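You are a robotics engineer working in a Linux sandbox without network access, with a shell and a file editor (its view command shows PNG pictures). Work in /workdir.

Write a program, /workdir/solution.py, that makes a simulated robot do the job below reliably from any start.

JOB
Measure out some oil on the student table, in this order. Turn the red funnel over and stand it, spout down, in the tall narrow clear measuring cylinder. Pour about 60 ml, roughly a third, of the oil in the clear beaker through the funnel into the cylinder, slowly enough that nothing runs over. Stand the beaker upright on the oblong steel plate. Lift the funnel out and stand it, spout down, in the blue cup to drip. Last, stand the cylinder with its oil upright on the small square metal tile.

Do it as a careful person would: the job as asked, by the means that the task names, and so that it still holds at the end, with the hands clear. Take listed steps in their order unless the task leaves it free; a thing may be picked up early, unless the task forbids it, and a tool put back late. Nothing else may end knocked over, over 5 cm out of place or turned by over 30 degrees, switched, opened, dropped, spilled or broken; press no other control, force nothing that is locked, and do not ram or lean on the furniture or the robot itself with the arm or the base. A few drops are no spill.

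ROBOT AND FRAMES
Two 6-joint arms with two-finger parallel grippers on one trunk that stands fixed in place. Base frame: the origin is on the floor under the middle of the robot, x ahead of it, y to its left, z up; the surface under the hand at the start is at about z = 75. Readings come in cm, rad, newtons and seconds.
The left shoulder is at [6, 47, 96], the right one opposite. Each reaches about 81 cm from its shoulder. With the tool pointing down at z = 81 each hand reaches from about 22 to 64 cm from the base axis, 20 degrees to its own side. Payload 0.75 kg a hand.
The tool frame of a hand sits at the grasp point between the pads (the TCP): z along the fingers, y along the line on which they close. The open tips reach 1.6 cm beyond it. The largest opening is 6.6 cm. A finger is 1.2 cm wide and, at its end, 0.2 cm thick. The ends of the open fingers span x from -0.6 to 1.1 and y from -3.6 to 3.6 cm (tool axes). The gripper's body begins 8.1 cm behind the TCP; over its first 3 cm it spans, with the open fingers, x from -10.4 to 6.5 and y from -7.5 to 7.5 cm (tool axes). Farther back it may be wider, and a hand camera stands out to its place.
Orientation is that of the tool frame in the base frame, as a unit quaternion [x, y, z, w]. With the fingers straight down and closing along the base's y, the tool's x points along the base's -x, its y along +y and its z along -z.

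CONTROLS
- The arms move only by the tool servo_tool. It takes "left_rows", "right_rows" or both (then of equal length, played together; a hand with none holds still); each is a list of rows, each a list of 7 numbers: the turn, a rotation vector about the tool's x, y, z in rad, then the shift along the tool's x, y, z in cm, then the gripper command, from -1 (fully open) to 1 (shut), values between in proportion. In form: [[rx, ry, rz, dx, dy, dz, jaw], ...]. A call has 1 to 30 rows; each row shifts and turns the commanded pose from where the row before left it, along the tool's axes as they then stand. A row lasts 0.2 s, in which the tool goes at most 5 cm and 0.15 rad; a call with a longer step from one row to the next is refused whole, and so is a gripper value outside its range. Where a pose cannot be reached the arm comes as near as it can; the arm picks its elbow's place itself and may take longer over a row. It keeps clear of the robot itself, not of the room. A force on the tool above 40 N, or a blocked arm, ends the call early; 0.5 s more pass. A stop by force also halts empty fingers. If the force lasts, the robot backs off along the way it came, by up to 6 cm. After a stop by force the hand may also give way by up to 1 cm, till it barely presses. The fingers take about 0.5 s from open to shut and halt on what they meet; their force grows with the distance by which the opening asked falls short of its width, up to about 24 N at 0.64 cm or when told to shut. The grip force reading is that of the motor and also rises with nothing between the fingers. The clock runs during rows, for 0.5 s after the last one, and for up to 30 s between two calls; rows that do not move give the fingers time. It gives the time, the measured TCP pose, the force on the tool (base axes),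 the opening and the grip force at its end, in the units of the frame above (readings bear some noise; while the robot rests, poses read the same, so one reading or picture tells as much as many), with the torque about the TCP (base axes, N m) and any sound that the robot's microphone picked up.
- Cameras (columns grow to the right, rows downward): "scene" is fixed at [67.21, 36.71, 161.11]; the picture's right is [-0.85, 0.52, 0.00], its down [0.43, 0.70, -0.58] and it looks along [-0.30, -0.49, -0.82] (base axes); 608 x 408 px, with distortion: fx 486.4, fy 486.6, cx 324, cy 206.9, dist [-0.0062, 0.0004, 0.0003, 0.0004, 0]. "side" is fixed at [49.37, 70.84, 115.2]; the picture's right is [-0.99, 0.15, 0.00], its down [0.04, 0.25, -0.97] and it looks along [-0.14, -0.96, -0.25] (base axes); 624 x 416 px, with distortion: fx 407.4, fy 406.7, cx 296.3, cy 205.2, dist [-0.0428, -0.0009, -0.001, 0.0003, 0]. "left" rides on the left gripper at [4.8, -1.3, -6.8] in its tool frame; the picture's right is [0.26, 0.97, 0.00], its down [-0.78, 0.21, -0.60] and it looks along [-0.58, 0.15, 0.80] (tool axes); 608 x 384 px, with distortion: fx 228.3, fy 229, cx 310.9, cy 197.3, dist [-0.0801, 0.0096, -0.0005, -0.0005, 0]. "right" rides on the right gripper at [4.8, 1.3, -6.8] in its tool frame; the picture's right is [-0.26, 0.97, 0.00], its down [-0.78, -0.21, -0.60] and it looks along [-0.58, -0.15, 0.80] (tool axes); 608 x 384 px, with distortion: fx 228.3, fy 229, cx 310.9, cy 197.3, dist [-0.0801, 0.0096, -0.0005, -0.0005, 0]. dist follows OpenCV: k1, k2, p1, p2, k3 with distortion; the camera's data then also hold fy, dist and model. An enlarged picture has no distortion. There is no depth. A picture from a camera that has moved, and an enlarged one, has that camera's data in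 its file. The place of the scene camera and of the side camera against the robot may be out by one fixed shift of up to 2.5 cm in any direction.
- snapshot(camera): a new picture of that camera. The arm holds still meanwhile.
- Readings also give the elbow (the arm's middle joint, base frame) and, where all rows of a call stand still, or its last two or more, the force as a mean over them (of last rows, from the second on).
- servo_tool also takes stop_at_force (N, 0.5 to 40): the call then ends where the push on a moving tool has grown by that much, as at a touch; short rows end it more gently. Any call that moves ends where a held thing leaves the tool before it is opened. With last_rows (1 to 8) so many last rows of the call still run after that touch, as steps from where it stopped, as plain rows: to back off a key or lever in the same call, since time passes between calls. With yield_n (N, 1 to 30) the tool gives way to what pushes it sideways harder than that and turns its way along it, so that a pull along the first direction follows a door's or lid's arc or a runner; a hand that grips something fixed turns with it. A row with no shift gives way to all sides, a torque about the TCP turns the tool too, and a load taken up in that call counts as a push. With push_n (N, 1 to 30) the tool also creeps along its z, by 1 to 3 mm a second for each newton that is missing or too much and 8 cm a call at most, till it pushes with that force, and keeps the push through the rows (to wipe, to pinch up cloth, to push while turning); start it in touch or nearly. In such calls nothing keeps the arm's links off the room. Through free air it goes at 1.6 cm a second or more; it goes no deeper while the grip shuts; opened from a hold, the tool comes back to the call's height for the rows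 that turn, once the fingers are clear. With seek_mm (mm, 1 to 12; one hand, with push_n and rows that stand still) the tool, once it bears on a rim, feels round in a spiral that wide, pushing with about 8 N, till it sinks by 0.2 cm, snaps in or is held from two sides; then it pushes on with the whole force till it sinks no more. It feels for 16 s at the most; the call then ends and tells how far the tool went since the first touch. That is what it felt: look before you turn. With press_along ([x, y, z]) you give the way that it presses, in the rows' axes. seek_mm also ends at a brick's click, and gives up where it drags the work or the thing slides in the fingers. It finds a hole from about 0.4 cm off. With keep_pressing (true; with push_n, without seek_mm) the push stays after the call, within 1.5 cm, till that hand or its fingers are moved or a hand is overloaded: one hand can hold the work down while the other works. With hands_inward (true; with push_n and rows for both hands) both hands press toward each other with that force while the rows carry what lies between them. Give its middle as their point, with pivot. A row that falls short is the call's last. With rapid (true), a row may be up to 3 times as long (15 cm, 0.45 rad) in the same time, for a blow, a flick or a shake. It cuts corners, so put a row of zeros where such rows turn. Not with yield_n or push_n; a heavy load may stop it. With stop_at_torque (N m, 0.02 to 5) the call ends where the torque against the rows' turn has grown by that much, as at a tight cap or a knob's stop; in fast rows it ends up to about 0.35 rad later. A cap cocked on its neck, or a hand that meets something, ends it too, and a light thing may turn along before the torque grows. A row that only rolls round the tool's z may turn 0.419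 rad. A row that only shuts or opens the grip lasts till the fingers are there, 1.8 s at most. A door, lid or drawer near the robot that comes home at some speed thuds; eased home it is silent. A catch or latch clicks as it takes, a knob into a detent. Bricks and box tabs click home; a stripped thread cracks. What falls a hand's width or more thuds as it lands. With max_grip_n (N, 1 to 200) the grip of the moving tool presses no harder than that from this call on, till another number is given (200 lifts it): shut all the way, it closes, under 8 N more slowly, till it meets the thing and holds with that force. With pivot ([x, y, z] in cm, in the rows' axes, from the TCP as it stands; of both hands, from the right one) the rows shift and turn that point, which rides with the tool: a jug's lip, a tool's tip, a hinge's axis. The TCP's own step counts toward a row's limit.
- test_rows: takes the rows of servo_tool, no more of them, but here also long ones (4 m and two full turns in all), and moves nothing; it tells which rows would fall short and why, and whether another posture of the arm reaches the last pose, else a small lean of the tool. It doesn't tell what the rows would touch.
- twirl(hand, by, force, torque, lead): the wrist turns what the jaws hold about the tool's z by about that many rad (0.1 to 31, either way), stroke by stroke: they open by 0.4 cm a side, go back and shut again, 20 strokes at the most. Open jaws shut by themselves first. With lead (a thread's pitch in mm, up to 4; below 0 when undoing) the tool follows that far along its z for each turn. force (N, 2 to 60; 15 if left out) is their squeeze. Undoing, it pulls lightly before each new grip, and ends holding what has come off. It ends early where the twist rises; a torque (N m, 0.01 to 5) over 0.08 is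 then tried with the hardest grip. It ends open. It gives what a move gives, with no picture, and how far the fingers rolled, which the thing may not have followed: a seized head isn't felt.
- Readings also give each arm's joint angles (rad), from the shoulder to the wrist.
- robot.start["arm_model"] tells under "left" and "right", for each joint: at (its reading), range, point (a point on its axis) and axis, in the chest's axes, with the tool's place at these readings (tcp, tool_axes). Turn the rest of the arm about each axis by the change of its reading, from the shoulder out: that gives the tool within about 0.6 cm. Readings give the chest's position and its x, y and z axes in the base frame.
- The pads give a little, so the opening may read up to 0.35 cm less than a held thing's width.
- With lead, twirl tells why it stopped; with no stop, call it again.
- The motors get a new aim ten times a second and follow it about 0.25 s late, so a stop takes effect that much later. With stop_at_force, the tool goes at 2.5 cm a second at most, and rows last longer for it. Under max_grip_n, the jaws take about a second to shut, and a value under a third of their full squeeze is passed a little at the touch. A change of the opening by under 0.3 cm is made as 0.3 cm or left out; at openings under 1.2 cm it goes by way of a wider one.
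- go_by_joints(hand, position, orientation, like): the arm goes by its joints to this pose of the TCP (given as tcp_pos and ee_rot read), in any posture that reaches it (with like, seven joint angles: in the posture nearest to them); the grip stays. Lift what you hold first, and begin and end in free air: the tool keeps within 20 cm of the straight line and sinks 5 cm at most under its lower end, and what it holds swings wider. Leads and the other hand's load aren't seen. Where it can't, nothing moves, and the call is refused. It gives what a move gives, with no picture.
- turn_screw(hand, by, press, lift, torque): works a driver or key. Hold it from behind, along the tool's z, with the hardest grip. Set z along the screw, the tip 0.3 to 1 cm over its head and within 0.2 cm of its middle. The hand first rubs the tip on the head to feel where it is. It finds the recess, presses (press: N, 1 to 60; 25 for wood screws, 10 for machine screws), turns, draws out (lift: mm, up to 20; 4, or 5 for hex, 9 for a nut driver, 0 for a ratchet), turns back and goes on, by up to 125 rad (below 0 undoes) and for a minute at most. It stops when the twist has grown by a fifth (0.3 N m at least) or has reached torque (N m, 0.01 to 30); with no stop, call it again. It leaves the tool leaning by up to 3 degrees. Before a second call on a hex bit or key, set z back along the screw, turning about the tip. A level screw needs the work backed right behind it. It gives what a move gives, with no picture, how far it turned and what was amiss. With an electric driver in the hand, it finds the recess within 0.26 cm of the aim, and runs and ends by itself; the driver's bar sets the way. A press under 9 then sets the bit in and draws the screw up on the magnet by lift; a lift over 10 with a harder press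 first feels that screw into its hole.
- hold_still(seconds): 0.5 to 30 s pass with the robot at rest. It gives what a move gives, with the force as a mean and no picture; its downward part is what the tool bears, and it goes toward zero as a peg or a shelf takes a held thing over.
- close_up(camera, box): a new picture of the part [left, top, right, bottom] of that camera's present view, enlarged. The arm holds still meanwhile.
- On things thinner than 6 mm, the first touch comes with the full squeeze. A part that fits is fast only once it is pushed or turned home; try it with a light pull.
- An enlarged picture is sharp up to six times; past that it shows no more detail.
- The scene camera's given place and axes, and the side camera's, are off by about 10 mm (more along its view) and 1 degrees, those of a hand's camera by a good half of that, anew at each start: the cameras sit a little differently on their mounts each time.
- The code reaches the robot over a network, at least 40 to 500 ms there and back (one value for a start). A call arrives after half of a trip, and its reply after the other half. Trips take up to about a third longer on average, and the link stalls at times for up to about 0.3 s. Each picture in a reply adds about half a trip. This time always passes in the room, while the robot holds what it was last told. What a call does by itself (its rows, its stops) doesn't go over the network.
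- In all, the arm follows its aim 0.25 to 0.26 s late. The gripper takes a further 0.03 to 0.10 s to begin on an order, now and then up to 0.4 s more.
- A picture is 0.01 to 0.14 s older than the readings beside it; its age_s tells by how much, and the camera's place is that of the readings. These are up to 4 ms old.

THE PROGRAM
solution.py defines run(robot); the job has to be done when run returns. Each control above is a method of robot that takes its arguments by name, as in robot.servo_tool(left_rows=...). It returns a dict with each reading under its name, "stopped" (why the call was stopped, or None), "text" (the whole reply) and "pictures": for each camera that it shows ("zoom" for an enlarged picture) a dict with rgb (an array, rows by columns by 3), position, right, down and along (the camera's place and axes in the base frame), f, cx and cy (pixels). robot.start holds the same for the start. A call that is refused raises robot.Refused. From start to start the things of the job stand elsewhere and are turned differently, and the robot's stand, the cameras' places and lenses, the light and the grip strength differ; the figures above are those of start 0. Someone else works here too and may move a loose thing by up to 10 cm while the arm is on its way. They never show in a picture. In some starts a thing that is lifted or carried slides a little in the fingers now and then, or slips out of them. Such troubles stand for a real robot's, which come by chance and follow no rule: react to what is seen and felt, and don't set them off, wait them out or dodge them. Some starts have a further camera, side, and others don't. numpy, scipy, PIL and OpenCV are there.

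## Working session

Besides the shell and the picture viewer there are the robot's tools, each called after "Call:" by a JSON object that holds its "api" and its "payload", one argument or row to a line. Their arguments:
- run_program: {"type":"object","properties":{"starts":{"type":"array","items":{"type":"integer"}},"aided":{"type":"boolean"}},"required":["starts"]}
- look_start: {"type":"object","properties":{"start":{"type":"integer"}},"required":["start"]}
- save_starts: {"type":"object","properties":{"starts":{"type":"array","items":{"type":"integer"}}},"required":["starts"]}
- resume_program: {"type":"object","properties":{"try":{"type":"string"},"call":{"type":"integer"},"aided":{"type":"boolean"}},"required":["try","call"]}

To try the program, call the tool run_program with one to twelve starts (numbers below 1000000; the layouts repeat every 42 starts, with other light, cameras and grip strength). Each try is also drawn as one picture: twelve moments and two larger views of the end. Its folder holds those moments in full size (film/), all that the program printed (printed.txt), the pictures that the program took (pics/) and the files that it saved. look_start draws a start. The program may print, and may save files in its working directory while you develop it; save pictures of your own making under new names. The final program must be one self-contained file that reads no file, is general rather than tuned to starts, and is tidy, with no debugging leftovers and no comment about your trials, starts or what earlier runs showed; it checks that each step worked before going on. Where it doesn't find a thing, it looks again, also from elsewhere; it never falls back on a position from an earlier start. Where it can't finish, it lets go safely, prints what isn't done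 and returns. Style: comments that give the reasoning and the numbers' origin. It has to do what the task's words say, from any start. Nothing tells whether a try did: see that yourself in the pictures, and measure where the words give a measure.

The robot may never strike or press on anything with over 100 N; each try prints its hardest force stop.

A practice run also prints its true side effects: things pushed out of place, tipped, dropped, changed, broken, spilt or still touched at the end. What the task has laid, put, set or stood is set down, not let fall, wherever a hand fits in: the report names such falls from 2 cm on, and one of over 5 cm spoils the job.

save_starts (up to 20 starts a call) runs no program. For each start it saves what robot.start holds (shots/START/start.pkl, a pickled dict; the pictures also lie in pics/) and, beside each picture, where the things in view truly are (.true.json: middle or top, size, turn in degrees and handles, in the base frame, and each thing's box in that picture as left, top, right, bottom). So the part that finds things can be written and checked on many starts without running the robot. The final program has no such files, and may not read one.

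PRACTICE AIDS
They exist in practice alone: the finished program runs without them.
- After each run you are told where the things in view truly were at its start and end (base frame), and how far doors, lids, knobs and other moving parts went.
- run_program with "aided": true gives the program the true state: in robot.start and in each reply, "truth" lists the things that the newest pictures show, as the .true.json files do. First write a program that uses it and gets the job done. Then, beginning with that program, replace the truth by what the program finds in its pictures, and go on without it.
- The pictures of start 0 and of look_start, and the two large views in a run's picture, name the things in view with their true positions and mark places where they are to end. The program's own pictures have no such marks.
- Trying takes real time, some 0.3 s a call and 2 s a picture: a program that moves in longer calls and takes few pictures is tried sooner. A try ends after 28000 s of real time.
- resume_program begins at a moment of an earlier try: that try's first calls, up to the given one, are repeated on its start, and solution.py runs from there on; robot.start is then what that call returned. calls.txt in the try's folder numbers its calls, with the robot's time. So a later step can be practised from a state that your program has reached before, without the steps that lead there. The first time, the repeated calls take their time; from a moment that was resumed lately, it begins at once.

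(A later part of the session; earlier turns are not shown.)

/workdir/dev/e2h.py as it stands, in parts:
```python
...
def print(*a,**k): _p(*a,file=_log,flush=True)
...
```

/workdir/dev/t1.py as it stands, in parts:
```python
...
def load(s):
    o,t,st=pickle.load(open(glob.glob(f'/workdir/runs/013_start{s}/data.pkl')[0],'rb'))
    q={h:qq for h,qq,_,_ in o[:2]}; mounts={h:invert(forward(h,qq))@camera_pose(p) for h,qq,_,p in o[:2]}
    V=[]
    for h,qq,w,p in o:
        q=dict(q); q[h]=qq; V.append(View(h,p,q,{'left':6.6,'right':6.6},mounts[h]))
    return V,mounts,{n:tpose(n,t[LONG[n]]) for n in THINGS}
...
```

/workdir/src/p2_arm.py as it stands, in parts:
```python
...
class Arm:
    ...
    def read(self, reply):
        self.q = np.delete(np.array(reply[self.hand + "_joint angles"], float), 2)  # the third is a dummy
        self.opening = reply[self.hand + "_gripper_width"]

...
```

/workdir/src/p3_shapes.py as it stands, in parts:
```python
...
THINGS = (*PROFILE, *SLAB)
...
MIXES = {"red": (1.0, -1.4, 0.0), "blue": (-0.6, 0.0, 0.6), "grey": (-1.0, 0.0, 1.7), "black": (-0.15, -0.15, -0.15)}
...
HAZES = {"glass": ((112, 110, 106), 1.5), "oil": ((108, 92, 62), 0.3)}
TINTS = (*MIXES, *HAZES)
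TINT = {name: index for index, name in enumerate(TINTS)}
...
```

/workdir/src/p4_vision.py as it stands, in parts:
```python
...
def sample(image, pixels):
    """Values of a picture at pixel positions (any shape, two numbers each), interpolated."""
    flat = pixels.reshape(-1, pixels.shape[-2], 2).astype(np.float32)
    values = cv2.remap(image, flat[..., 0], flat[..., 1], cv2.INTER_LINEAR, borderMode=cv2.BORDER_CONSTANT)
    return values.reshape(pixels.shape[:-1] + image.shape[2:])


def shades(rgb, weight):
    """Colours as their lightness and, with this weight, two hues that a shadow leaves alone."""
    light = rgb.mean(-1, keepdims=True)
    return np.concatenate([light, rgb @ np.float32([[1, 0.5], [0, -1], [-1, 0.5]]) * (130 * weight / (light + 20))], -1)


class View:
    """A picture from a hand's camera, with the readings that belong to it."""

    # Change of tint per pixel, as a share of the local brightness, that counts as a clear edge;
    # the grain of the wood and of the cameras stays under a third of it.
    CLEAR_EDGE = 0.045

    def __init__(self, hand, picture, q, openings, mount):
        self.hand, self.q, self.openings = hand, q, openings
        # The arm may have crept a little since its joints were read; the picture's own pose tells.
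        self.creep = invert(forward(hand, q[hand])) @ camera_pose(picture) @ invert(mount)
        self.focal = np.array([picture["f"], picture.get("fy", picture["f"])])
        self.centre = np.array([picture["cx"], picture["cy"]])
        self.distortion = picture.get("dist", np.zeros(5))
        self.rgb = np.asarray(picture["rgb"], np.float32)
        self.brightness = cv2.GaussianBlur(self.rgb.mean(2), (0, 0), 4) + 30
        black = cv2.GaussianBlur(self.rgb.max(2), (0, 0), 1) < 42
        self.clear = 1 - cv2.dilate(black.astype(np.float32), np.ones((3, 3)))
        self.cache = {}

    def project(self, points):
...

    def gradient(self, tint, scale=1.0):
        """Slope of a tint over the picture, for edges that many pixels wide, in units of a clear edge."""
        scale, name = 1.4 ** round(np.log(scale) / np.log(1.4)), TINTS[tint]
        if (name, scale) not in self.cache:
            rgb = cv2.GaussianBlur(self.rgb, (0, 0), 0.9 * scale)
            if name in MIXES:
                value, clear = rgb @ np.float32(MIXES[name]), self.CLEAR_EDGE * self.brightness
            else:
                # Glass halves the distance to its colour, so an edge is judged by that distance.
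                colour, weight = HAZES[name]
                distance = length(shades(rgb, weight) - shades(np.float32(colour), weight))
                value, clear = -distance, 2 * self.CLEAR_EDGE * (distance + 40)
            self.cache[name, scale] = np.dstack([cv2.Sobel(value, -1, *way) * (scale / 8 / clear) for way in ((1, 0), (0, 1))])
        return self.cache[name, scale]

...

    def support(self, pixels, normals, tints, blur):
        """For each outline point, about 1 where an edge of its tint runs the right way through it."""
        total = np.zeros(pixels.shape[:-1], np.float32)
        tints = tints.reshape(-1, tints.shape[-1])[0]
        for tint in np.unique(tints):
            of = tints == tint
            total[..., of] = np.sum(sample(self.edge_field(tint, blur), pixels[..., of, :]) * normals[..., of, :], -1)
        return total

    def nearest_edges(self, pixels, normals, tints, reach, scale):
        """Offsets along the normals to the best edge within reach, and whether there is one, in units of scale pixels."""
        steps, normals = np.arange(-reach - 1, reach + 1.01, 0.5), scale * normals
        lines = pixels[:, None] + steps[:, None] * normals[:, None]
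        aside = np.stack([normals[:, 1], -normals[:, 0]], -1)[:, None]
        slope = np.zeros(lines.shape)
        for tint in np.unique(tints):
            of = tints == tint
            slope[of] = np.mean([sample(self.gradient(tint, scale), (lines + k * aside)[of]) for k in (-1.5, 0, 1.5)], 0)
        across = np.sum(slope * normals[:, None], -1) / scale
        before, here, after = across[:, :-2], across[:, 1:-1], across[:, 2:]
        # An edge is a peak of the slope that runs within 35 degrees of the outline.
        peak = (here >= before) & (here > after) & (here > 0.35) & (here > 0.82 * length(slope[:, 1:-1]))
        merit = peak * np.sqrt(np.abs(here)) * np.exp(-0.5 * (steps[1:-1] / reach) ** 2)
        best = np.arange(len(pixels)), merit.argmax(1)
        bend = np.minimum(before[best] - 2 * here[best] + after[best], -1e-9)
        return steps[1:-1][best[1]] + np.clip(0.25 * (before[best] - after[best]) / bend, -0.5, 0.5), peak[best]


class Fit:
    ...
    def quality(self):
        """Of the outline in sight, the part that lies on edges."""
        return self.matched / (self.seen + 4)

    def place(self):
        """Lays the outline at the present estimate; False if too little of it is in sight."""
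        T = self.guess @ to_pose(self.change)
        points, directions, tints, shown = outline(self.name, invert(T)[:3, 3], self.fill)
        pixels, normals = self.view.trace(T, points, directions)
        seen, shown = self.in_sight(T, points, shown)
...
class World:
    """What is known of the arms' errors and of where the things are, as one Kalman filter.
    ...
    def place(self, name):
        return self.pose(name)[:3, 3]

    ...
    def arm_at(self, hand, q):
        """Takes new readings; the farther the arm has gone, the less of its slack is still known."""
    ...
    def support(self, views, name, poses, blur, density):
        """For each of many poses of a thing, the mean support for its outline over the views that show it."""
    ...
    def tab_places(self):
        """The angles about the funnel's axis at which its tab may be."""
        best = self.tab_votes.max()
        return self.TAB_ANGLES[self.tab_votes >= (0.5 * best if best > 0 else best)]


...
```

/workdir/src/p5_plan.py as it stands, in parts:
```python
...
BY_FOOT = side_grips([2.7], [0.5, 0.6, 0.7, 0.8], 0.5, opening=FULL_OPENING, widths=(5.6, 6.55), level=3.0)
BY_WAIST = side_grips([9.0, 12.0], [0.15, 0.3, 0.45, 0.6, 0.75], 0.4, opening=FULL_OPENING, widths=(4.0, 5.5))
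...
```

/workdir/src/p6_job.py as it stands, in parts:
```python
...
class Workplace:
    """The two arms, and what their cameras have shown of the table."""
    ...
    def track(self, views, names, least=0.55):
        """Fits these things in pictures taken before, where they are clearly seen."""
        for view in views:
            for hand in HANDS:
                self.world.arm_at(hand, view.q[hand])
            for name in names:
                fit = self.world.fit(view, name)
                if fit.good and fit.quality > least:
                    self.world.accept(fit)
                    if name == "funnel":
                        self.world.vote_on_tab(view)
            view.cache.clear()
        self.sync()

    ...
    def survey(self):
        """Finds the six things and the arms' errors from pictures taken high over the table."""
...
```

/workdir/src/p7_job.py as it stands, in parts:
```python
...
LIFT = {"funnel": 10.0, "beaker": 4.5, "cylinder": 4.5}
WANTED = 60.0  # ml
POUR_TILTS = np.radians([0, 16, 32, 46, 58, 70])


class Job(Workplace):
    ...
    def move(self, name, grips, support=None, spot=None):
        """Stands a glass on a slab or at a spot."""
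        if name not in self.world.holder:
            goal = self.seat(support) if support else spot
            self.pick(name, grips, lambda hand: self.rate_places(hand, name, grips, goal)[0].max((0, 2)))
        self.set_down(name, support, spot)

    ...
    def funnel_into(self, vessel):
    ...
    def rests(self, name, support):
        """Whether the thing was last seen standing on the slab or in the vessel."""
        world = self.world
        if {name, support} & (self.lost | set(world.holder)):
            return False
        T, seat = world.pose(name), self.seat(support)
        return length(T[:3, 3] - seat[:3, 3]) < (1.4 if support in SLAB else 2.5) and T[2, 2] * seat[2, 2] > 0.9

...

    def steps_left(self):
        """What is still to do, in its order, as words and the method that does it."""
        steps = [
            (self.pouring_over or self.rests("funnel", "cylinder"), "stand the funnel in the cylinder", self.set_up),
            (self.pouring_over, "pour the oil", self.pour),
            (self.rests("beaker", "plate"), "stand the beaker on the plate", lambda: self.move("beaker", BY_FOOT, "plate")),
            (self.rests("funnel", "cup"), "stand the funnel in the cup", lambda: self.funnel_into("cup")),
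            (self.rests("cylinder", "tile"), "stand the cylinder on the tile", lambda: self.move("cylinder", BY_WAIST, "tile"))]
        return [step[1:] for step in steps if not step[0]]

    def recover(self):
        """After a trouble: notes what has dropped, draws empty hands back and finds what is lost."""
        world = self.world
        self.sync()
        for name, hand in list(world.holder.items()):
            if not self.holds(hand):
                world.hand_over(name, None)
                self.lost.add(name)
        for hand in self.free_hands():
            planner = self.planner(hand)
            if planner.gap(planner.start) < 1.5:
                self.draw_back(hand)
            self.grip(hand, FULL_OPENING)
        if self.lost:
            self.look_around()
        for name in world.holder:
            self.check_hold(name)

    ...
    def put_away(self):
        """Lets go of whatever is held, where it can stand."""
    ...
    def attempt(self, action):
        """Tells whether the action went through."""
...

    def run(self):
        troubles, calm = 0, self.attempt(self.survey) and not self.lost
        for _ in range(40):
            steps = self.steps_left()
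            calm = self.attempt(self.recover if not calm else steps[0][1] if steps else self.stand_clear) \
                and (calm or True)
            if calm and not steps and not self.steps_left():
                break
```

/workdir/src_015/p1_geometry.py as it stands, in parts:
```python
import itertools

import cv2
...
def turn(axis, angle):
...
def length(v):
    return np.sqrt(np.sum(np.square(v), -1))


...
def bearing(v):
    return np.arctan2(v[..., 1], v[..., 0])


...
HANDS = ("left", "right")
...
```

```bash
cd /workdir/dev; cat dbg.py rep.py t1.py common.py sh.py tab2.py
```

```text
# ===== development wrapper =====
import pickle,time,traceback,sys
np.set_printoptions(precision=2,suppress=True,linewidth=220)
_log=open('log.txt','w')
def say(*a): print(*a,file=_log,flush=True)
LONG=dict(zip(['funnel','measuring cylinder','fresh oil beaker','steel slide plate','condensate cup','polished metal tile'],['funnel','cylinder','beaker','plate','cup','tile']))
class Spy:
    def __init__(s,r): s.r=r; s.start=r.start; s.Refused=r.Refused; s.n=0; s.t=0; s.truth={}; s.pics=0; s.note(r.start)
    def note(s,rep):
        s.t=rep.get('time',s.t)
        for t in rep.get('truth',[]):
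            if t['name'] in LONG:
                n=LONG[t['name']]; o=s.truth.get(n)
                if o is not None and JOB and n not in JOB[0].world.holder and (np.abs(np.subtract(o['centre'],t['centre'])).max()>0.25 or abs(o['tilt']-t['tilt'])>2): say('   TRUTH',s.n,n,o['centre'],'->',t['centre'],'tilt',t['tilt'],'yaw',o['yaw'],t['yaw'])
                s.truth[n]=t
        if rep.get('stopped'): say('   STOPPED',s.n,rep['stopped'])
        for l in rep.get('text','').split('\n'):
            if 'sound' in l.lower() or 'heard' in l.lower(): say('   SOUND',s.n,l[:200])
    def __getattr__(s,k):
        def f(**a):
            rep=getattr(s.r,k)(**a); s.n+=1; s.note(rep); return rep
        return f
JOB=[]
_init=Job.__init__
def init(s,robot): _init(s,robot); JOB.append(s)
Job.__init__=init
def centre_of(w,n):
    T=w.pose(n); h=SLAB[n][2]/2 if n in SLAB else PROFILE[n][-1,0]/2
    p=np.array([0,0,h,1.])
    if n=='funnel':
        a=np.angle(np.exp(1j*w.tab_places()).sum()); p[:2]=np.cos(a),np.sin(a)
    return (T@p)[:3],np.degrees(np.arccos(min(1,abs(T[2,2]))))
FITS=[]; VIEWS=[]
_fit=World.fit
def fit(s,view,name,*a,**k):
    f=_fit(s,view,name,*a,**k); f.ok=False; FITS.append(f); return f
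World.fit=fit
_acc=World.accept
def acc(s,f): f.ok=True; _acc(s,f)
World.accept=acc
def paint(im,f):
    if f.seen<12: return
    for p,n,h in zip(f.pixels,f.normals,getattr(f,'hits',[0]*999)):
        a=tuple(np.round(p*16).astype(int).tolist()); b=tuple(np.round((p+2.5*n)*16).astype(int).tolist())
        cv2.line(im,a,b,((0,255,0) if f.ok else (255,255,0)) if h else (255,0,255),1,cv2.LINE_AA,4)
def report(s,tag):
    views=[]
    for f in FITS:
        if not any(f.view is v for v in views): views.append(f.view)
    for v in views:
        im=v.rgb.astype(np.uint8); o=''
        for f in FITS:
            if f.view is v and (f.ok or not any(g.ok and g.view is v and g.name==f.name for g in FITS)):
                paint(im,f)
                if f.share>0.2: o+=f' {f.name[:3]}{"" if f.ok else "!"}{"*" if np.any(f.doubt) else ""} {f.matched}/{f.seen}'+(f'(m{np.sqrt(f.change@np.linalg.solve(f.prior,f.change)):.0f})' if f.ok and f.change@np.linalg.solve(f.prior,f.change)>12 else '')
        k=v.number; cv2.imwrite(f'v{k:03d}.jpg',im[...,::-1])
        if tag!='survey': say(f'   v{k} {v.hand[0]}',o)
    FITS.clear(); o=''
    for n,t in s.robot.truth.items():
        if n in s.world.anchor and (n in s.world.holder or tag=='survey'):
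            c,tl=centre_of(s.world,n); o+=f' {n[:3]} {c-t["centre"]}'+(f' tilt {tl:.0f}/{t["tilt"]} z{t["foot_top_z"][0]}' if n in s.world.holder else '')
    if o: say('   err',o)
import copy
def wrap_(cls,name,after=None,quiet=False):
    f=getattr(cls,name)
    def g(s,*a,**k):
        if not quiet: say(f'[{s.robot.n} t{s.robot.t:.0f}]',name,*[x for x in a if isinstance(x,(str,float,int))])
        r=f(s,*a,**k)
        if after: after(s,r,*a)
        return r
    setattr(cls,name,g)
def snap_state(s,tag):
    pickle.dump(({k:v for k,v in s.__dict__.items() if k not in('robot','arms','views')},{h:{k:v for k,v in a.__dict__.items() if k!='robot'} for h,a in s.arms.items()}),open(f'state_{s.robot.n}_{tag}.pkl','wb'))
wrap_(Job,'look',lambda s,r,*a:report(s,''),True); wrap_(Job,'survey',lambda s,r,*a:report(s,'survey'))
for n in ['take','set_down','pass_funnel','pour','carry','beaker_step']:
    if hasattr(Job,n): wrap_(Job,n)
wrap_(Job,'go',lambda s,r,h,*a:say(f'  [{s.robot.n}] go',h,s.arms[h].q,'tcp',s.world.tool(h)[:3,3].round(0),'miss %.2f'%s.arms[h].miss()),True)
wrap_(Job,'grip',lambda s,r,h,w,*a:w==0 and say(f'  [{s.robot.n}] shut',h,s.arms[h].opening,'miss %.2f'%s.arms[h].miss()),True)
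def note(s,tilt,level,v): say(f'   [{s.robot.n} t{s.robot.t:.0f}] pour tilt {np.degrees(tilt):.1f} holds {beaker_holds(tilt):.0f} level {level:.2f} ml {v:.1f}','true tilt',s.robot.truth.get('beaker',{}).get('tilt'))
Job.note=note
DUMP=[]
_view=Job.view
def view(s,hand,picture=None):
    v=_view(s,hand,picture); d={k:x for k,x in v.__dict__.items() if k not in('rgb','brightness','clear','cache')}
    v.number=len(DUMP); cv2.imwrite(f'r{v.number:03d}.png',v.rgb.astype(np.uint8)[...,::-1])
    DUMP.append((s.robot.n,d,copy.deepcopy(s.world.__dict__) if hasattr(s,'world') else None,copy.deepcopy(s.robot.truth)))
    return v
Job.view=view
_run=run
def run(robot):
    t0=time.time(); c0=time.process_time()
    try: _run(Spy(robot))
    except Exception: say(traceback.format_exc()[-900:]); print('EXC',traceback.format_exc()[-200:])
    pickle.dump(DUMP,open('dump.pkl','wb'))
    say('real',round(time.time()-t0),'cpu',round(time.process_time()-c0))
from lib import *
from sheet import *
import pickle,copy
np.set_printoptions(precision=2,suppress=True,linewidth=200)
def dump(run): return pickle.load(open(f'/workdir/runs/{run}/dump.pkl','rb'))
def world_of(d):
    w=World(d['mounts']); w.__dict__.update(copy.deepcopy(d)); return w
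def view_of(run,D,i):
    d=D[i][1]; rgb=cv2.imread(f'/workdir/runs/{run}/r{i:03d}.png')[...,::-1]
    pic=dict(rgb=rgb,f=d['focal'][0],fy=d['focal'][1],cx=d['centre'][0],cy=d['centre'][1],dist=d['distortion'],right=[1,0,0],down=[0,1,0],along=[0,0,1],position=[0,0,0])
    v=View(d['hand'],pic,d['q'],d['openings'],np.eye(4)); v.creep=d['creep']; return v
def paint(im,f,ok=True):
    if f.seen<12: return
    for p,n,h in zip(f.pixels,f.normals,getattr(f,'hits',[0]*999)):
        a=tuple(np.round(p*16).astype(int).tolist()); b=tuple(np.round((p+2.5*n)*16).astype(int).tolist())
        cv2.line(im,a,b,((0,255,0) if ok else (255,255,0)) if h else (255,0,255),1,cv2.LINE_AA,4)
from lib import *
from sheet import *
np.set_printoptions(precision=2,suppress=True,linewidth=200)
LONG=dict(zip(['funnel','cylinder','beaker','plate','cup','tile'],names))
def tpose(n,t):
    T=shift(t['centre'][0],t['centre'][1],75)@turn(Z,np.radians(t['yaw']))
    return T@shift(x=-1.0) if n=='funnel' else T
def load(s):
    o,t,st=pickle.load(open(glob.glob(f'/workdir/runs/013_start{s}/data.pkl')[0],'rb'))
    q={h:qq for h,qq,_,_ in o[:2]}; mounts={h:invert(forward(h,qq))@camera_pose(p) for h,qq,_,p in o[:2]}
    V=[]
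    for h,qq,w,p in o:
        q=dict(q); q[h]=qq; V.append(View(h,p,q,{'left':6.6,'right':6.6},mounts[h]))
    return V,mounts,{n:tpose(n,t[LONG[n]]) for n in THINGS}
def paint(im,f,k=1):
    if f.seen<12: return
    for p,n,h in zip(f.pixels,f.normals,getattr(f,'hits',[0]*999)):
        a=tuple(np.round((p*k+(k-1)/2)*16).astype(int).tolist()); b=tuple(np.round(((p+2.5*n)*k+(k-1)/2)*16).astype(int).tolist())
        cv2.line(im,a,b,(0,255,0) if h else (255,0,255),1,cv2.LINE_AA,4)
if __name__=='__main__':
    import time
    V,m,T=load(int(sys.argv[1])); W=World(m); ims=[]
    for n in THINGS: W.put(n,T[n],[.05,.05,.02,.003,.003,.01])
    for v in V:
        for h in HANDS: W.arm_at(h,v.q[h])
        im=v.rgb.astype(np.uint8); o=''; t0=time.time()
        for n in ['fingers','funnel','cup','plate','tile','beaker','cylinder']:
            f=W.fit(v,n); o+=f' {n[:3]} {f.matched}/{f.seen}'
            if f.quality>0.5 and f.share>0.3: W.accept(f)
            paint(im,f)
        ims.append(im[:260]); print(v.hand[0],o,round(time.time()-t0,2))
    save('s1.png',sheet(ims,3,608))
import json,glob,pickle,os,numpy as np
names=['funnel','measuring cylinder','fresh oil beaker','steel slide plate','condensate cup','polished metal tile']
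short=dict(zip(names,['funnel','cyl','beaker','plate','cup','tile']))
def truth(s):
    T={}
    for f in glob.glob(f'/workdir/shots/{s}/pics/*.true.json'):
        for t in json.load(open(f))['things']:
            if t['name'] in short: T[short[t['name']]]=t
    return T
def start(s): return pickle.load(open(f'/workdir/shots/{s}/start.pkl','rb'))
import sys,glob
from sheet import *
run=sys.argv[1]; cols=int(sys.argv[2]); ks=sys.argv[3:]
ims=[]
for k in ks:
    f=f'/workdir/runs/{run}/v{int(k):03d}.jpg' if k.isdigit() else glob.glob(f'/workdir/runs/{run}/{k}*g')[0]
    ims.append(cv2.imread(f)[...,::-1])
save('s1.png',sheet(ims,cols,608 if cols>1 else None,ks))
from common import *
L=np.array([6,47]);R=np.array([6,-47])
for s in range(46):
    T=truth(s); o=''
    for n in ['funnel','cyl','beaker','plate','cup','tile']:
        if n not in T: o+=' %s --------------'%n[:3]; continue
        c=np.array(T[n]['centre'][:2]); o+=' %s %2.0f,%3.0f L%2.0f R%2.0f'%(n[:3],*c,np.hypot(*(c-L)),np.hypot(*(c-R)))
    print('%2d'%s,o,'tab%4.0f'%T['funnel']['yaw'], 'S' if 'side' in start(s)['pictures'] else '')
```

View /workdir/start0/pics/000_scene.png

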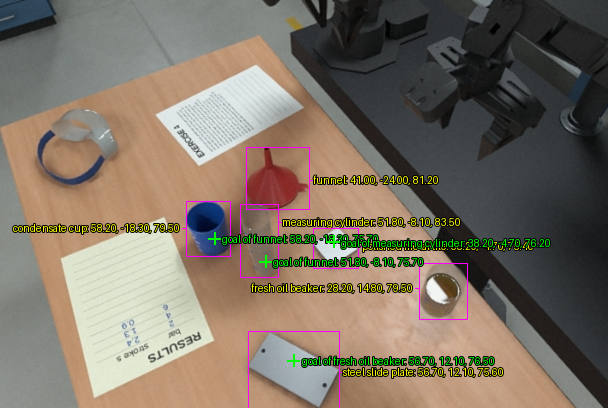

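```bash
cd /workdir; cat src_015/p6*.py src_015/p7*.py 2>/dev/null | wc -l; ls src_015; cat runs/015_start201/log.txt | cut -c1-220 | head -150
```

```text
442
p1_geometry.py
p2_arm.py
p3_shapes.py
p4_vision.py
p5_plan.py
p6_job.py
[0 t0] survey
   err  fun [ 0.2  -0.27  0.02] cyl [0.   0.21 0.  ] bea [ 0.04 -0.01  0.  ] pla [ 0.22  0.09 -0.  ] cup [ 0.36 -0.   -0.01] til [0.15 0.12 0.05]
[12 t23] take right funnel 4.0
  [13] go left [ 0.73 -0.04  1.81  0.39  0.69 -0.44] tcp [ 37.  12. 105.] miss 0.23
  [15] go right [ 0.87  0.39  2.22  0.72 -0.74 -0.36] tcp [ 44. -15.  88.] miss 0.19
   v8 l  cup 41/41 fun 70/74 pla 22/26
   v9 r  cup 35/36 fun 35/41
   v10 l  cup 41/41 fun 70/74 pla 22/26
   v11 r  cup* 33/33 fun 33/35
   v12 r  cup 30/32 fun 33/34
  [27] shut right 1.56 miss 0.35
   v13 r  fun 31/31
   v14 l  cup* 41/41 pla 21/26 fun 61/65
   err  fun [ 0.07 -0.2  -0.04] tilt 0/0 z81.0
[30 t60] pass_funnel right
  [31] go left [ 0.9  -0.23  1.39  0.31  1.25 -0.29] tcp [ 26.  13. 124.] miss 0.23
  [33] go right [ 0.82  0.28  2.12 -0.79 -1.26 -2.66] tcp [ 29.  -2. 105.] miss 0.54
   v15 r  cyl! 14/24 cyl!* 13/24 fun 31/31
   v16 l  cup 14/14 fun 48/51
   err  fun [ 0.06 -0.06  0.09] tilt 13/168 z101.2
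  [37] go left [ 1.07 -0.33  1.7   0.12  0.92 -1.5 ] tcp [ 24.  11. 119.] miss 0.12
   v17 l  fun 56/69
   err  fun [0.05 0.16 0.06] tilt 13/168 z101.2
   v18 l  fun 50/65
   err  fun [0.11 0.2  0.07] tilt 13/168 z101.3
   v19 l  fun 50/63
   err  fun [ 0.1   0.22 -0.01] tilt 12/168 z101.4
  [47] shut left 0.52 miss 0.49
   v20 r  til! 0/10 cyl 55/58 fun* 33/33(m4)
   v21 l  fun 44/51
   err  fun [-0.06  0.06  0.14] tilt 20/160 z101.4
[52 t113] set_down funnel 2.6 10.0
  [54] go right [ 0.9  -0.35  1.78  0.27  1.11 -0.41] tcp [ 25. -16. 115.] miss 0.45
   v22 r  cup 51/52 pla 38/40 til 40/40 cyl 52/64 bea 42/47 fun 59/59
   err  fun [-0.06  0.1   0.24] tilt 20/161 z101.4
  [57] go left [ 0.97 -0.13  1.78  0.08  0.98 -1.56] tcp [ 29.  12. 106.] miss 0.09
   v23 l  cyl* 57/61 fun 46/51
   v24 r  cup 52/52 pla 38/40 til 40/40 cyl 53/63 bea 46/49 fun 67/71
   err  fun [-0.04 -0.12  0.16] tilt 0/179 z94.3
   v25 l  cyl 31/46 fun 47/51
   v26 r  cup 52/52 pla 38/40 til 39/40 cyl 45/54 bea 12/14 fun 66/72
   err  fun [-0.15 -0.04  0.06] tilt 1/179 z85.9
   v27 l  fun 66/69 cyl 35/44
   v28 r  cup 52/52 fun 70/78 pla 38/40 til 38/38 cyl 41/51
[69 t152] beaker_step
[69 t152] take left beaker 6.6
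  [70] go right [ 0.79  0.48  1.13  0.56  0.95 -0.85] tcp [ 42.   1. 104.] miss 0.44
  [73] go left [-0.04  0.79  1.43  0.88  1.59 -2.38] tcp [47. 34. 84.] miss 0.35
   v29 r  cup 14/14 fun 27/33 pla 42/42 til 20/20 bea 50/52
   v30 l  cup 26/26 fun 65/70 pla 40/45 cyl! 8/26 cyl!* 7/23 cyl!* 12/32 bea* 41/49
   v31 r  cup 14/14 fun 29/33 pla 42/42 til 20/20 bea* 47/52
   v32 l  cup 21/22 fun 47/53 pla 33/39 cyl! 5/17 cyl!* 9/29 bea* 41/50
   v33 l  cup 18/21 fun 27/33 pla 27/34 bea 33/48
  [85] shut left 6.37 miss 0.19
   v34 l  cup 29/29 pla 23/28 bea 30/44
   v35 r  cup 15/15 fun 28/33 pla 42/42 til 21/21 bea* 37/48
   err  bea [-0.05  0.24 -0.17] tilt 2/1 z78.6
[88 t188] pour left
  [89] go right [ 0.48  0.3   1.44  0.92  1.29 -1.59] tcp [ 41. -12. 105.] miss 0.29
  [91] go left [ 0.5   0.41  1.37  1.09  1.63 -1.8 ] tcp [ 35.  11. 104.] miss 0.18
   v36 l  bea! 14/47 bea!* 20/48 bea!* 12/48
   v37 r  cup 35/35 fun 63/68 pla 35/36 til 40/40 cyl 32/36 bea! 20/48 bea!* 22/48 bea!* 25/43
   err  bea [-0.26  0.31  0.03] tilt 0/2 z98.9
   [100 t219] pour tilt 39.3 holds 168 level 0.25 ml 0.3 true tilt 38
   [103 t230] pour tilt 49.3 holds 138 level 0.25 ml 0.3 true tilt 48
   [106 t238] pour tilt 56.7 holds 108 level 0.25 ml 0.3 true tilt 55
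   [109 t247] pour tilt 63.2 holds 78 level 0.25 ml 0.3 true tilt 62
   [112 t256] pour tilt 70.2 holds 48 level 0.25 ml 0.3 true tilt 69
   [115 t266] pour tilt 78.9 holds 18 level 0.25 ml 0.3 true tilt 77
   [119 t281] pour tilt 0.0 holds 243 level 0.25 ml 0.3 true tilt 2
[119 t281] set_down beaker 6.6 5.0 0.2
  [120] go right [ 0.59  0.58  0.82  0.42  1.22 -0.7 ] tcp [ 52.  -7. 107.] miss 0.55
   v47 r  cup 27/27 fun! 14/16 pla 40/42 til 30/30 bea 12/18
   err  bea [-0.03  0.49 -0.23] tilt 0/2 z98.8
  [123] go left [ 0.26  0.74  1.44  1.45  0.82 -1.88] tcp [58. 17. 86.] miss 0.20
   v48 l  cup 33/34 bea* 32/56
   v49 r  cup 27/27 fun 21/22 pla 33/35 til 30/30 bea 34/53
   err  bea [ 0.01  0.23 -0.02] tilt 2/2 z81.0
   v50 l  cup 25/25 pla 14/14 bea! 26/56 bea!* 23/53 bea!* 17/64
   v51 r  cup 27/27 fun 23/23 pla 30/32 til 31/31 bea! 23/52 bea!* 25/51
   err  bea [ 0.1   0.3  -0.25] tilt 0/1 z77.8
   v52 l  cup 32/32 pla 26/26 bea* 40/40
   v53 r  cup 18/18 fun 23/23 pla 25/32 til 31/31 bea! 4/19 bea!* 5/19 bea!* 13/18
[139 t320] carry funnel 2.6 9.5 10.5
[139 t320] take right funnel 2.6
  [140] go left [ 0.31  0.29  1.5   0.91  1.56 -1.83] tcp [ 40.  19. 103.] miss 0.29
  [142] go right [ 1.17  0.12  1.68 -0.06  0.68 -1.39] tcp [ 27.  -1. 102.] miss 0.35
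   v54 l  cup 20/20 fun 66/69 cyl* 20/30 bea! 1/15
   v55 r  fun* 63/74 til 25/25 cyl* 35/44
   v56 l  cup 19/19 fun 66/69 cyl* 19/28 bea! 1/15
   v57 r  fun 57/70 cyl* 36/44
   v58 r  fun 58/69 til 30/34 cyl 37/45
   TRUTH 154 funnel [30.7, 7.2, 91.3] -> [31.3, 7.9, 92.1] tilt 172 yaw 174.0 174.0
  [154] shut right 0.47 miss 0.58
   v59 r  til 40/40 cyl! 17/60 cyl!* 31/61 cyl!* 35/61 fun 53/57(m4)
   v60 l  cup 19/19 cyl! 6/38 cyl!* 20/38 cyl!* 22/40 bea! 1/14 fun 61/66
   err  fun [0.01 0.2  0.05] tilt 8/172 z94.1
[157 t355] set_down funnel 2.6 10.5 0.2
  [158] go left [ 0.18  0.33  1.51  0.83  1.16 -1.5 ] tcp [51. 25. 99.] miss 0.35
   v61 l  cup 27/27 pla 27/34 cyl! 8/48 cyl!* 23/49 cyl!* 22/55 bea* 54/64
   err  fun [ 0.01  0.2  -0.15] tilt 8/172 z94.3
  [160] go right [ 0.85  0.73  0.8   0.04  1.08 -1.57] tcp [48.  2. 98.] miss 0.26
   v62 r  cup* 37/41 pla 17/17 bea! 2/16 fun 52/57
   v63 l  pla 29/36 cyl! 2/47 cyl!* 24/49 cyl!* 27/51 bea 52/62 fun 62/69
   err  fun [0.13 0.13 0.08] tilt 0/180 z86.0
   v64 r  cup 29/30 fun 33/33
   v65 l  pla 31/36 cyl! 4/48 cyl!* 22/48 cyl!* 29/49 bea 44/54 fun 35/35
   err  fun [ 0.18  0.16 -0.01] tilt 0/180 z76.7
   v66 r  cup 29/29 fun 32/37 til 30/30
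   v67 l  fun 34/37 pla 31/36 cyl! 0/48 cyl!* 21/49 cyl!* 24/49 bea 41/51
[173 t388] carry cylinder 6.6 4.0 5.0
[173 t388] take left cylinder 6.6
  [174] go right [ 0.78  0.43  1.01  0.45  1.46 -1.1 ] tcp [ 37.  -4. 107.] miss 0.19
  [177] go left [ 0.77  0.21  2.62 -0.32 -1.01  0.13] tcp [29. 14. 90.] miss 0.72
t
    f=_fit(s,view,name,*a,**k); f.ok=False; FITS.append(f); return f
  File "solution.py", line 731, in fit
    fit = Fit(view, name, fill, T, spread, self.sight_test(view, name))
  File "solution.py", line 532, in __init__
    self.search(spread)
    ~~~~~~~~~~~^^^^^^^^
  File "solution.py", line 568, in search
    steps = 1.3 * draws @ np.linalg.cholesky(spread).T
                          ~~~~~~~~~~~~~~~~~~^^^^^^^^
    r = gufunc(a, signature=signature)
    raise LinAlgError("Matrix is not positive definite")
numpy.linalg.LinAlgError: Matrix is not positive definite

real 1384 cpu 59
```

```bash
cd /workdir/src && python - <<'EOF'
import re
def sub(f,a,b,n=1):
    s=open(f).read(); assert s.count(a)>=1,(f,a); open(f,'w').write(s.replace(a,b) if n==0 else s.replace(a,b,n))
sub('p1_geometry.py','import itertools\n','import functools\nimport itertools\n')
# bounded caches
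sub('p4_vision.py','''        self.clear = 1 - cv2.dilate(black.astype(np.float32), np.ones((3, 3)))
        self.cache = {}
''','''        self.clear = 1 - cv2.dilate(black.astype(np.float32), np.ones((3, 3)))
''')
s=open('p4_vision.py').read()
a=s.index('    def gradient(self'); b=s.index('    def support(self, pixels')
s=s[:a]+'''    @functools.lru_cache(maxsize=12)
    def gradient(self, tint, scale):
        """Slope of a tint over the picture, for edges that many pixels wide, in units of a clear edge."""
        name, rgb = TINTS[tint], cv2.GaussianBlur(self.rgb, (0, 0), 0.9 * scale)
        if name in MIXES:
            value, clear = rgb @ np.float32(MIXES[name]), self.CLEAR_EDGE * self.brightness
        else:
            # Glass halves the distance to its colour, so an edge is judged by that distance.
            colour, weight = HAZES[name]
            distance = length(shades(rgb, weight) - shades(np.float32(colour), weight))
            value, clear = -distance, 2 * self.CLEAR_EDGE * (distance + 40)
        return np.dstack([cv2.Sobel(value, -1, *way) * (scale / 8 / clear) for way in ((1, 0), (0, 1))])

    @functools.lru_cache(maxsize=20)
    def edge_field(self, tint, blur):
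        """Edge directions, weak and strong edges counted alike, spread over blur pixels."""
        slope = self.gradient(tint, 1.0)
        # Each edge is scaled by its own peak, so a strong one gets no wider than a weak one.
        field = slope / np.maximum(cv2.dilate(length(slope), np.ones((7, 7))), 1)[..., None]
        if tint != TINT["black"]:
            field = field * self.clear[..., None]
        return cv2.GaussianBlur(field, (0, 0), blur) * np.float32(np.hypot(1, blur / 1.4))

'''+s[b:]
s=s.replace('''            total[..., of] = np.sum(sample(self.edge_field(tint, blur), pixels[..., of, :]) * normals[..., of, :], -1)
''','''            field = self.edge_field(tint, rung(blur, 1.5))
            total[..., of] = np.sum(sample(field, pixels[..., of, :]) * normals[..., of, :], -1)
''')
s=s.replace('''            slope[of] = np.mean([sample(self.gradient(tint, scale), (lines + k * aside)[of]) for k in (-1.5, 0, 1.5)], 0)
''','''            gradient = self.gradient(tint, rung(scale, 1.4))
            slope[of] = np.mean([sample(gradient, (lines + k * aside)[of]) for k in (-1.5, 0, 1.5)], 0)
''')
s=s.replace('''class View:
''','''def rung(value, ratio):
    """The nearest power of ratio, so that filtered pictures can be used again."""
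    return ratio ** round(np.log(value) / np.log(ratio))


class View:
''')
s=s.replace('''        return self.matched / (self.seen + 4)
''','''        return self.matched / (self.seen + 4)

    @property
    def good(self):
        """On the thing the quality is about 0.8; on bare wood or another thing it stays under 0.5."""
        return self.share > 0.25 and self.quality > 0.5
''')
open('p4_vision.py','w').write(s)
sub('p6_job.py','            view.cache.clear()\n','')
sub('p7_job.py','WANTED = 60.0  # ml\n','WANTED = 60.0  # ml\nMENISCUS = 0.1  # the level is seen about this much higher than the volume makes it\n')
s=open('p7_job.py').read()
a=s.index('    def steps_left(self'); b=s.index('    def recover(self')
s=s[:a]+'''    def steps_left(self):
        """What is still to do, in its order: the words, the things it may have in hand, and what does it."""
        steps = [
            (self.pouring_over or self.rests("funnel", "cylinder"),
             "stand the funnel in the cylinder", {"funnel", "cylinder"}, self.set_up),
            (self.pouring_over, "pour the oil", {"beaker"}, self.pour),
            (self.rests("beaker", "plate"),
             "stand the beaker on the plate", {"beaker"}, lambda: self.move("beaker", BY_FOOT, "plate")),
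            (self.rests("funnel", "cup"), "stand the funnel in the cup", {"funnel"}, lambda: self.funnel_into("cup")),
            (self.rests("cylinder", "tile"),
             "stand the cylinder on the tile", {"cylinder"}, lambda: self.move("cylinder", BY_WAIST, "tile"))]
        return [step[1:] for step in steps if not step[0]]

    def next_step(self):
        _, things, action = self.steps_left()[0]
        if set(self.world.holder) - things:
            self.put_away()
        else:
            action()

'''+s[b:]
a=s.index('    def run(self')
s=s[:a]+'''    def run(self):
        """Does the steps in turn.  After a trouble it takes stock, and goes on from how things stand then."""
        calm = self.attempt(self.survey) and not self.lost
        for _ in range(30):  # five steps and the last look, with room for a dozen troubles
            if not calm:
                calm = self.attempt(self.recover)
            elif self.steps_left():
                calm = self.attempt(self.next_step)
                self.whim = 0.0 if calm else self.whim + 0.4
            else:
                calm = self.attempt(self.stand_clear)
                if calm and not self.steps_left():
                    break
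        else:
            self.put_away()
            self.attempt(self.stand_clear)
        left = [words for words, _, _ in self.steps_left()]
        print(f"Poured about {self.poured:.0f} ml.", "Not done: " + "; ".join(left) + "." if left else "All is done.")


def run(robot):
    Job(robot).run()
'''
open('p7_job.py','w').write(s)
EOF
cd /workdir && bash dev/build.sh && cd dev && cat > t5.py <<'EOF'
# offline survey
from t1 import *
import time,resource
class FR:
    pass
def job_of(s):
    V,m,T=load(s)
    J=Workplace.__new__(Workplace); J.world=World(m); J.lost=set(THINGS); J.rechecked=set()
    class A:
        def __init__(s,h): s.h=h
        def jump(s,q): pass
        def follow(s,q): pass
    J.arms={h:A(h) for h in HANDS}
    it=iter(V); J.robot=FR(); J.robot.start={'pictures':{h:None for h in HANDS}}
    def view(h,p=None):
        v=next(it); assert v.hand==h; return v
    J.view=view
    def sync():
        for h in HANDS: J.world.arm_at(h,V[-1].q[h])
    J.sync=sync; sync()
    return J,V,T
if __name__=='__main__':
  for s in map(int,sys.argv[1:]):
    J,V,T=job_of(s); t0=time.time(); J.survey(); w=J.world
    print(s,'lost',J.lost,' '.join(f'{n[:3]} {(w.place(n)-T[n][:3,3])[:2]}' for n in THINGS if n in w.anchor),'fill',w.fill['beaker'],'tab',np.degrees(w.tab_places())[[0,-1]],round(np.degrees(bearing(T['funnel'][:3,0]))%360),f't{time.time()-t0:.0f}',resource.getrusage(0).ru_maxrss//1024,flush=True)
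EOF
(python t5.py 100 101 102 103 104 105 > o1.txt 2>&1 &) ; python t5.py 106 107 108 109 110 111 > o2.txt 2>&1; sleep 20; cat o1.txt o2.txt
```

```text
100 lost set() fun [ 1.24 -0.65] cyl [ 1.66 -0.49] bea [ 1.1  -0.22] cup [ 1.92 -0.94] pla [ 1.32 -0.25] til [ 1.07 -0.33] fill 6.25 tab [ 7.5 15. ] 14 t9 240
101 lost set() fun [ 1.   -0.05] cyl [0.98 0.22] bea [0.83 0.44] cup [1.15 0.07] pla [0.92 0.41] til [0.76 0.1 ] fill 5.75 tab [90.  97.5] 94 t9 286
102 lost set() fun [ 0.43 -0.6 ] cyl [ 0.76 -0.61] bea [ 0.55 -0.29] cup [ 0.97 -1.09] pla [ 0.9  -0.37] til [ 0.5  -0.38] fill 6.0 tab [292.5 300. ] 296 t9 322
103 lost set() fun [ 0.3  -0.24] cyl [ 0.49 -0.16] bea [ 0.27 -0.1 ] cup [ 0.49 -0.38] pla [ 0.66 -0.01] til [ 0.26 -0.16] fill 6.5 tab [172.5 172.5] 173 t9 357
104 lost set() fun [0.69 0.09] cyl [0.92 0.49] bea [0.25 0.28] cup [0.94 0.18] pla [0.39 0.66] til [0.39 0.34] fill 5.75 tab [22.5 30. ] 25 t9 393
105 lost set() fun [ 0.47 -0.59] cyl [0.21 0.18] bea [ 0.01 -0.12] cup [ 0.55 -0.26] pla [0.39 0.05] til [ 0.25 -0.24] fill 6.25 tab [157.5 165. ] 163 t9 431
106 lost set() fun [ 0.73 -0.16] cyl [0.61 0.2 ] bea [0.35 0.32] cup [0.95 0.24] pla [0.54 0.57] til [0.44 0.14] fill 5.75 tab [97.5 97.5] 96 t9 242
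107 lost set() fun [ 0.49 -0.51] cyl [0.66 0.01] bea [0.44 0.15] cup [ 1.   -0.65] pla [0.47 0.1 ] til [ 0.45 -0.1 ] fill 5.75 tab [232.5 232.5] 232 t9 286
108 lost set() fun [ 0.14 -0.51] cyl [ 0.08 -0.23] bea [ 0.11 -0.05] cup [ 0.3  -0.33] pla [0.1  0.05] til [-0.14 -0.15] fill 6.25 tab [165.  172.5] 170 t9 321
109 lost set() fun [-0.29 -0.2 ] cyl [-0.08 -0.27] bea [-0.07  0.09] cup [-0.04 -0.23] pla [-0.02 -0.03] til [-0.29 -0.11] fill 5.75 tab [  0.  352.5] 1 t9 361
110 lost set() fun [ 0.22 -0.37] cyl [ 0.31 -0.22] bea [0.3  0.06] cup [ 0.5  -0.24] pla [0.32 0.18] til [ 0.08 -0.2 ] fill 6.0 tab [157.5 165. ] 162 t9 396
111 lost set() fun [ 0.82 -0.36] cyl [ 1.02 -0.29] bea [ 1.   -0.06] cup [ 1.4  -0.31] pla [1.1  0.13] til [ 0.68 -0.13] fill 6.0 tab [0.  7.5] 7 t9 431
```

```bash
cd /workdir; sed -n '/def survey/,/def look/p' src_015/p6_job.py | head -60; cat dev/t3.py; for r in runs/015*; do grep -A1 survey $r/log.txt | tail -1; done; python -c "
import resource,numpy,cv2,scipy.sparse.csgraph,scipy.spatial.transform;print(resource.getrusage(0).ru_maxrss//1024)"
```

```text
    def survey(self):
        """Finds the six things and the arms' errors from pictures taken high over the table."""
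        world = self.world
        for hand, arm in self.arms.items():
            side = SIDE[hand]
            for number, (x, y, z, heading, dip) in enumerate([(27, 12, 112, -0.1, 1.25), (48, 27, 110, -1.25, 1.1),
                                                              (33, 28, 111, -0.7, 0.95)]):
                q = inverse(hand, shift(x, side * y, z) @ aim(side * heading, dip), 1)
                arm.follow(q[None]) if number else arm.jump(q)
                self.sync()
                self.views.append(self.view(hand))
        views = self.views
        self.track(views[:2], ["fingers"])
        # The funnel and the cup are plain to see in single pictures, and then tie the pictures together.
        for name in ("funnel", "cup"):
            found = [world.candidates([view], name)[0] for view in views]
            places = np.array([T[:3, 3] for _, T in found])
            agreeing = (length(places[:, None] - places) < 8) * np.array([support for support, _ in found]) ** 3
            weights = agreeing[agreeing.sum(1).argmax()]
            world.put(name, at(weights @ places / weights.sum()), World.STANDING * [4, 4, 1, 1, 1, 0.01])
        self.track(views + views, ["funnel", "cup"], 0.7)
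        for name in ("beaker", "cylinder", "plate", "tile"):
            support, T = world.candidates(views, name)[0]
            world.put(name, T, 0.5 * World.STANDING)
            self.track(views, [name])

    def look(self, *hands):
from t1 import *
import time
STAND=np.array([1,1,.02,.003,.003,.01])
def track(W,V,ns,th=0.55):
    o={}
    for v in V:
        for h in HANDS: W.arm_at(h,v.q[h])
        for n in ns:
            f=W.fit(v,n)
            if f.quality>th and f.share>0.3: W.accept(f)
            if f.share>0.3: o.setdefault(n,[]).append(int(10*f.quality))
    return o
for s in range(100,112):
    V,m,T=load(s); W=World(m); t0=time.time()
    track(W,V[:2],['fingers']); o=''
    for n in ['funnel','cup']:
        c=[W.candidates([v],n)[0] for v in V]; w=np.array([a for a,b in c])**3; p=np.array([b[:3,3] for a,b in c])
        near=(length(p[:,None]-p)<8)*w; k=near.sum(1).argmax(); W.put(n,at(near[k]@p/near[k].sum()),STAND*[4,4,1,1,1,1])
    track(W,V,['funnel','cup'],0.7); track(W,V,['funnel','cup'],0.7)
    for n in ['beaker','cylinder','plate','tile']:
        c=W.candidates(V,n); o+=f' {n[:3]} '+' '.join('%.2f(%.0f)'%(a,length((b-T[n])[:2,3])) for a,b in c[:2])
        W.put(n,c[0][1],STAND*[.5,.5,1,1,1,8 if n in SLAB else 1]); track(W,V,[n])
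    q=track(W,V,THINGS)
    A=np.array([W.place(n)[:2] for n in THINGS]); B=np.array([T[n][:2,3] for n in THINGS]); a=A-A.mean(0); b=B-B.mean(0); th=np.arctan2((a[:,0]*b[:,1]-a[:,1]*b[:,0]).sum(),(a*b).sum())
    print(s,round(time.time()-t0,1),o,'\n    err',length(a@turn(Z,th)[:2,:2].T-b),'shift',(A-B).mean(0),' '.join(n[:3]+''.join(map(str,q[n])) for n in THINGS))
import resource; print("maxrss MB",resource.getrusage(0).ru_maxrss//1024)
   err  fun [0.48 0.32 0.03] cyl [ 0.67  0.36 -0.  ] bea [0.47 0.3  0.  ] pla [ 0.6   0.47 -0.  ] cup [ 0.71  0.24 -0.01] til [0.45 0.41 0.05]
   err  fun [ 0.2  -0.27  0.02] cyl [0.   0.21 0.  ] bea [ 0.04 -0.01  0.  ] pla [ 0.22  0.09 -0.  ] cup [ 0.36 -0.   -0.01] til [0.15 0.12 0.05]
[0 t0] survey
[0 t0] survey
   err  fun [ 0.37 -0.35  0.03] cyl [ 0.25 -0.05  0.  ] bea [ 0.09 -0.37  0.  ] pla [0.21 0.12 0.  ] cup [ 0.44 -0.22 -0.02] til [ 0.06 -0.2   0.05]
   err  fun [ 0.77 -0.42  0.02] cyl [ 0.99 -0.31  0.  ] bea [ 0.91 -0.28  0.  ] pla [ 1.   -0.14  0.  ] cup [ 1.11 -0.48 -0.01] til [ 0.79 -0.31  0.05]
   err  fun [ 0.9  -0.4   0.02] cyl [ 1.01 -0.32  0.  ] bea [ 1.46 -0.48  0.  ] pla [ 1.55 -0.51  0.  ] cup [ 1.38 -0.82 -0.01] til [ 1.22 -0.48  0.05]
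[0 t0] survey
   err  fun [ 0.78 -0.32  0.01] cyl [ 1.08 -0.15 -0.  ] bea [ 0.9  -0.16  0.  ] pla [0.97 0.03 0.  ] cup [ 0.97 -0.48 -0.  ] til [ 0.73 -0.11  0.05]
   err  fun [ 0.14 -0.63  0.03] cyl [ 0.14 -0.16  0.  ] bea [ 0.15 -0.11  0.  ] pla [0.25 0.02 0.  ] cup [ 0.36 -0.25 -0.01] til [0.02 0.04 0.05]
[0 t0] survey
   err  fun [ 0.71 -0.13  0.03] cyl [ 0.81 -0.12  0.  ] bea [ 0.69 -0.11  0.  ] pla [0.79 0.15 0.  ] cup [ 1.01  0.   -0.02] til [0.67 0.02 0.05]
82
```

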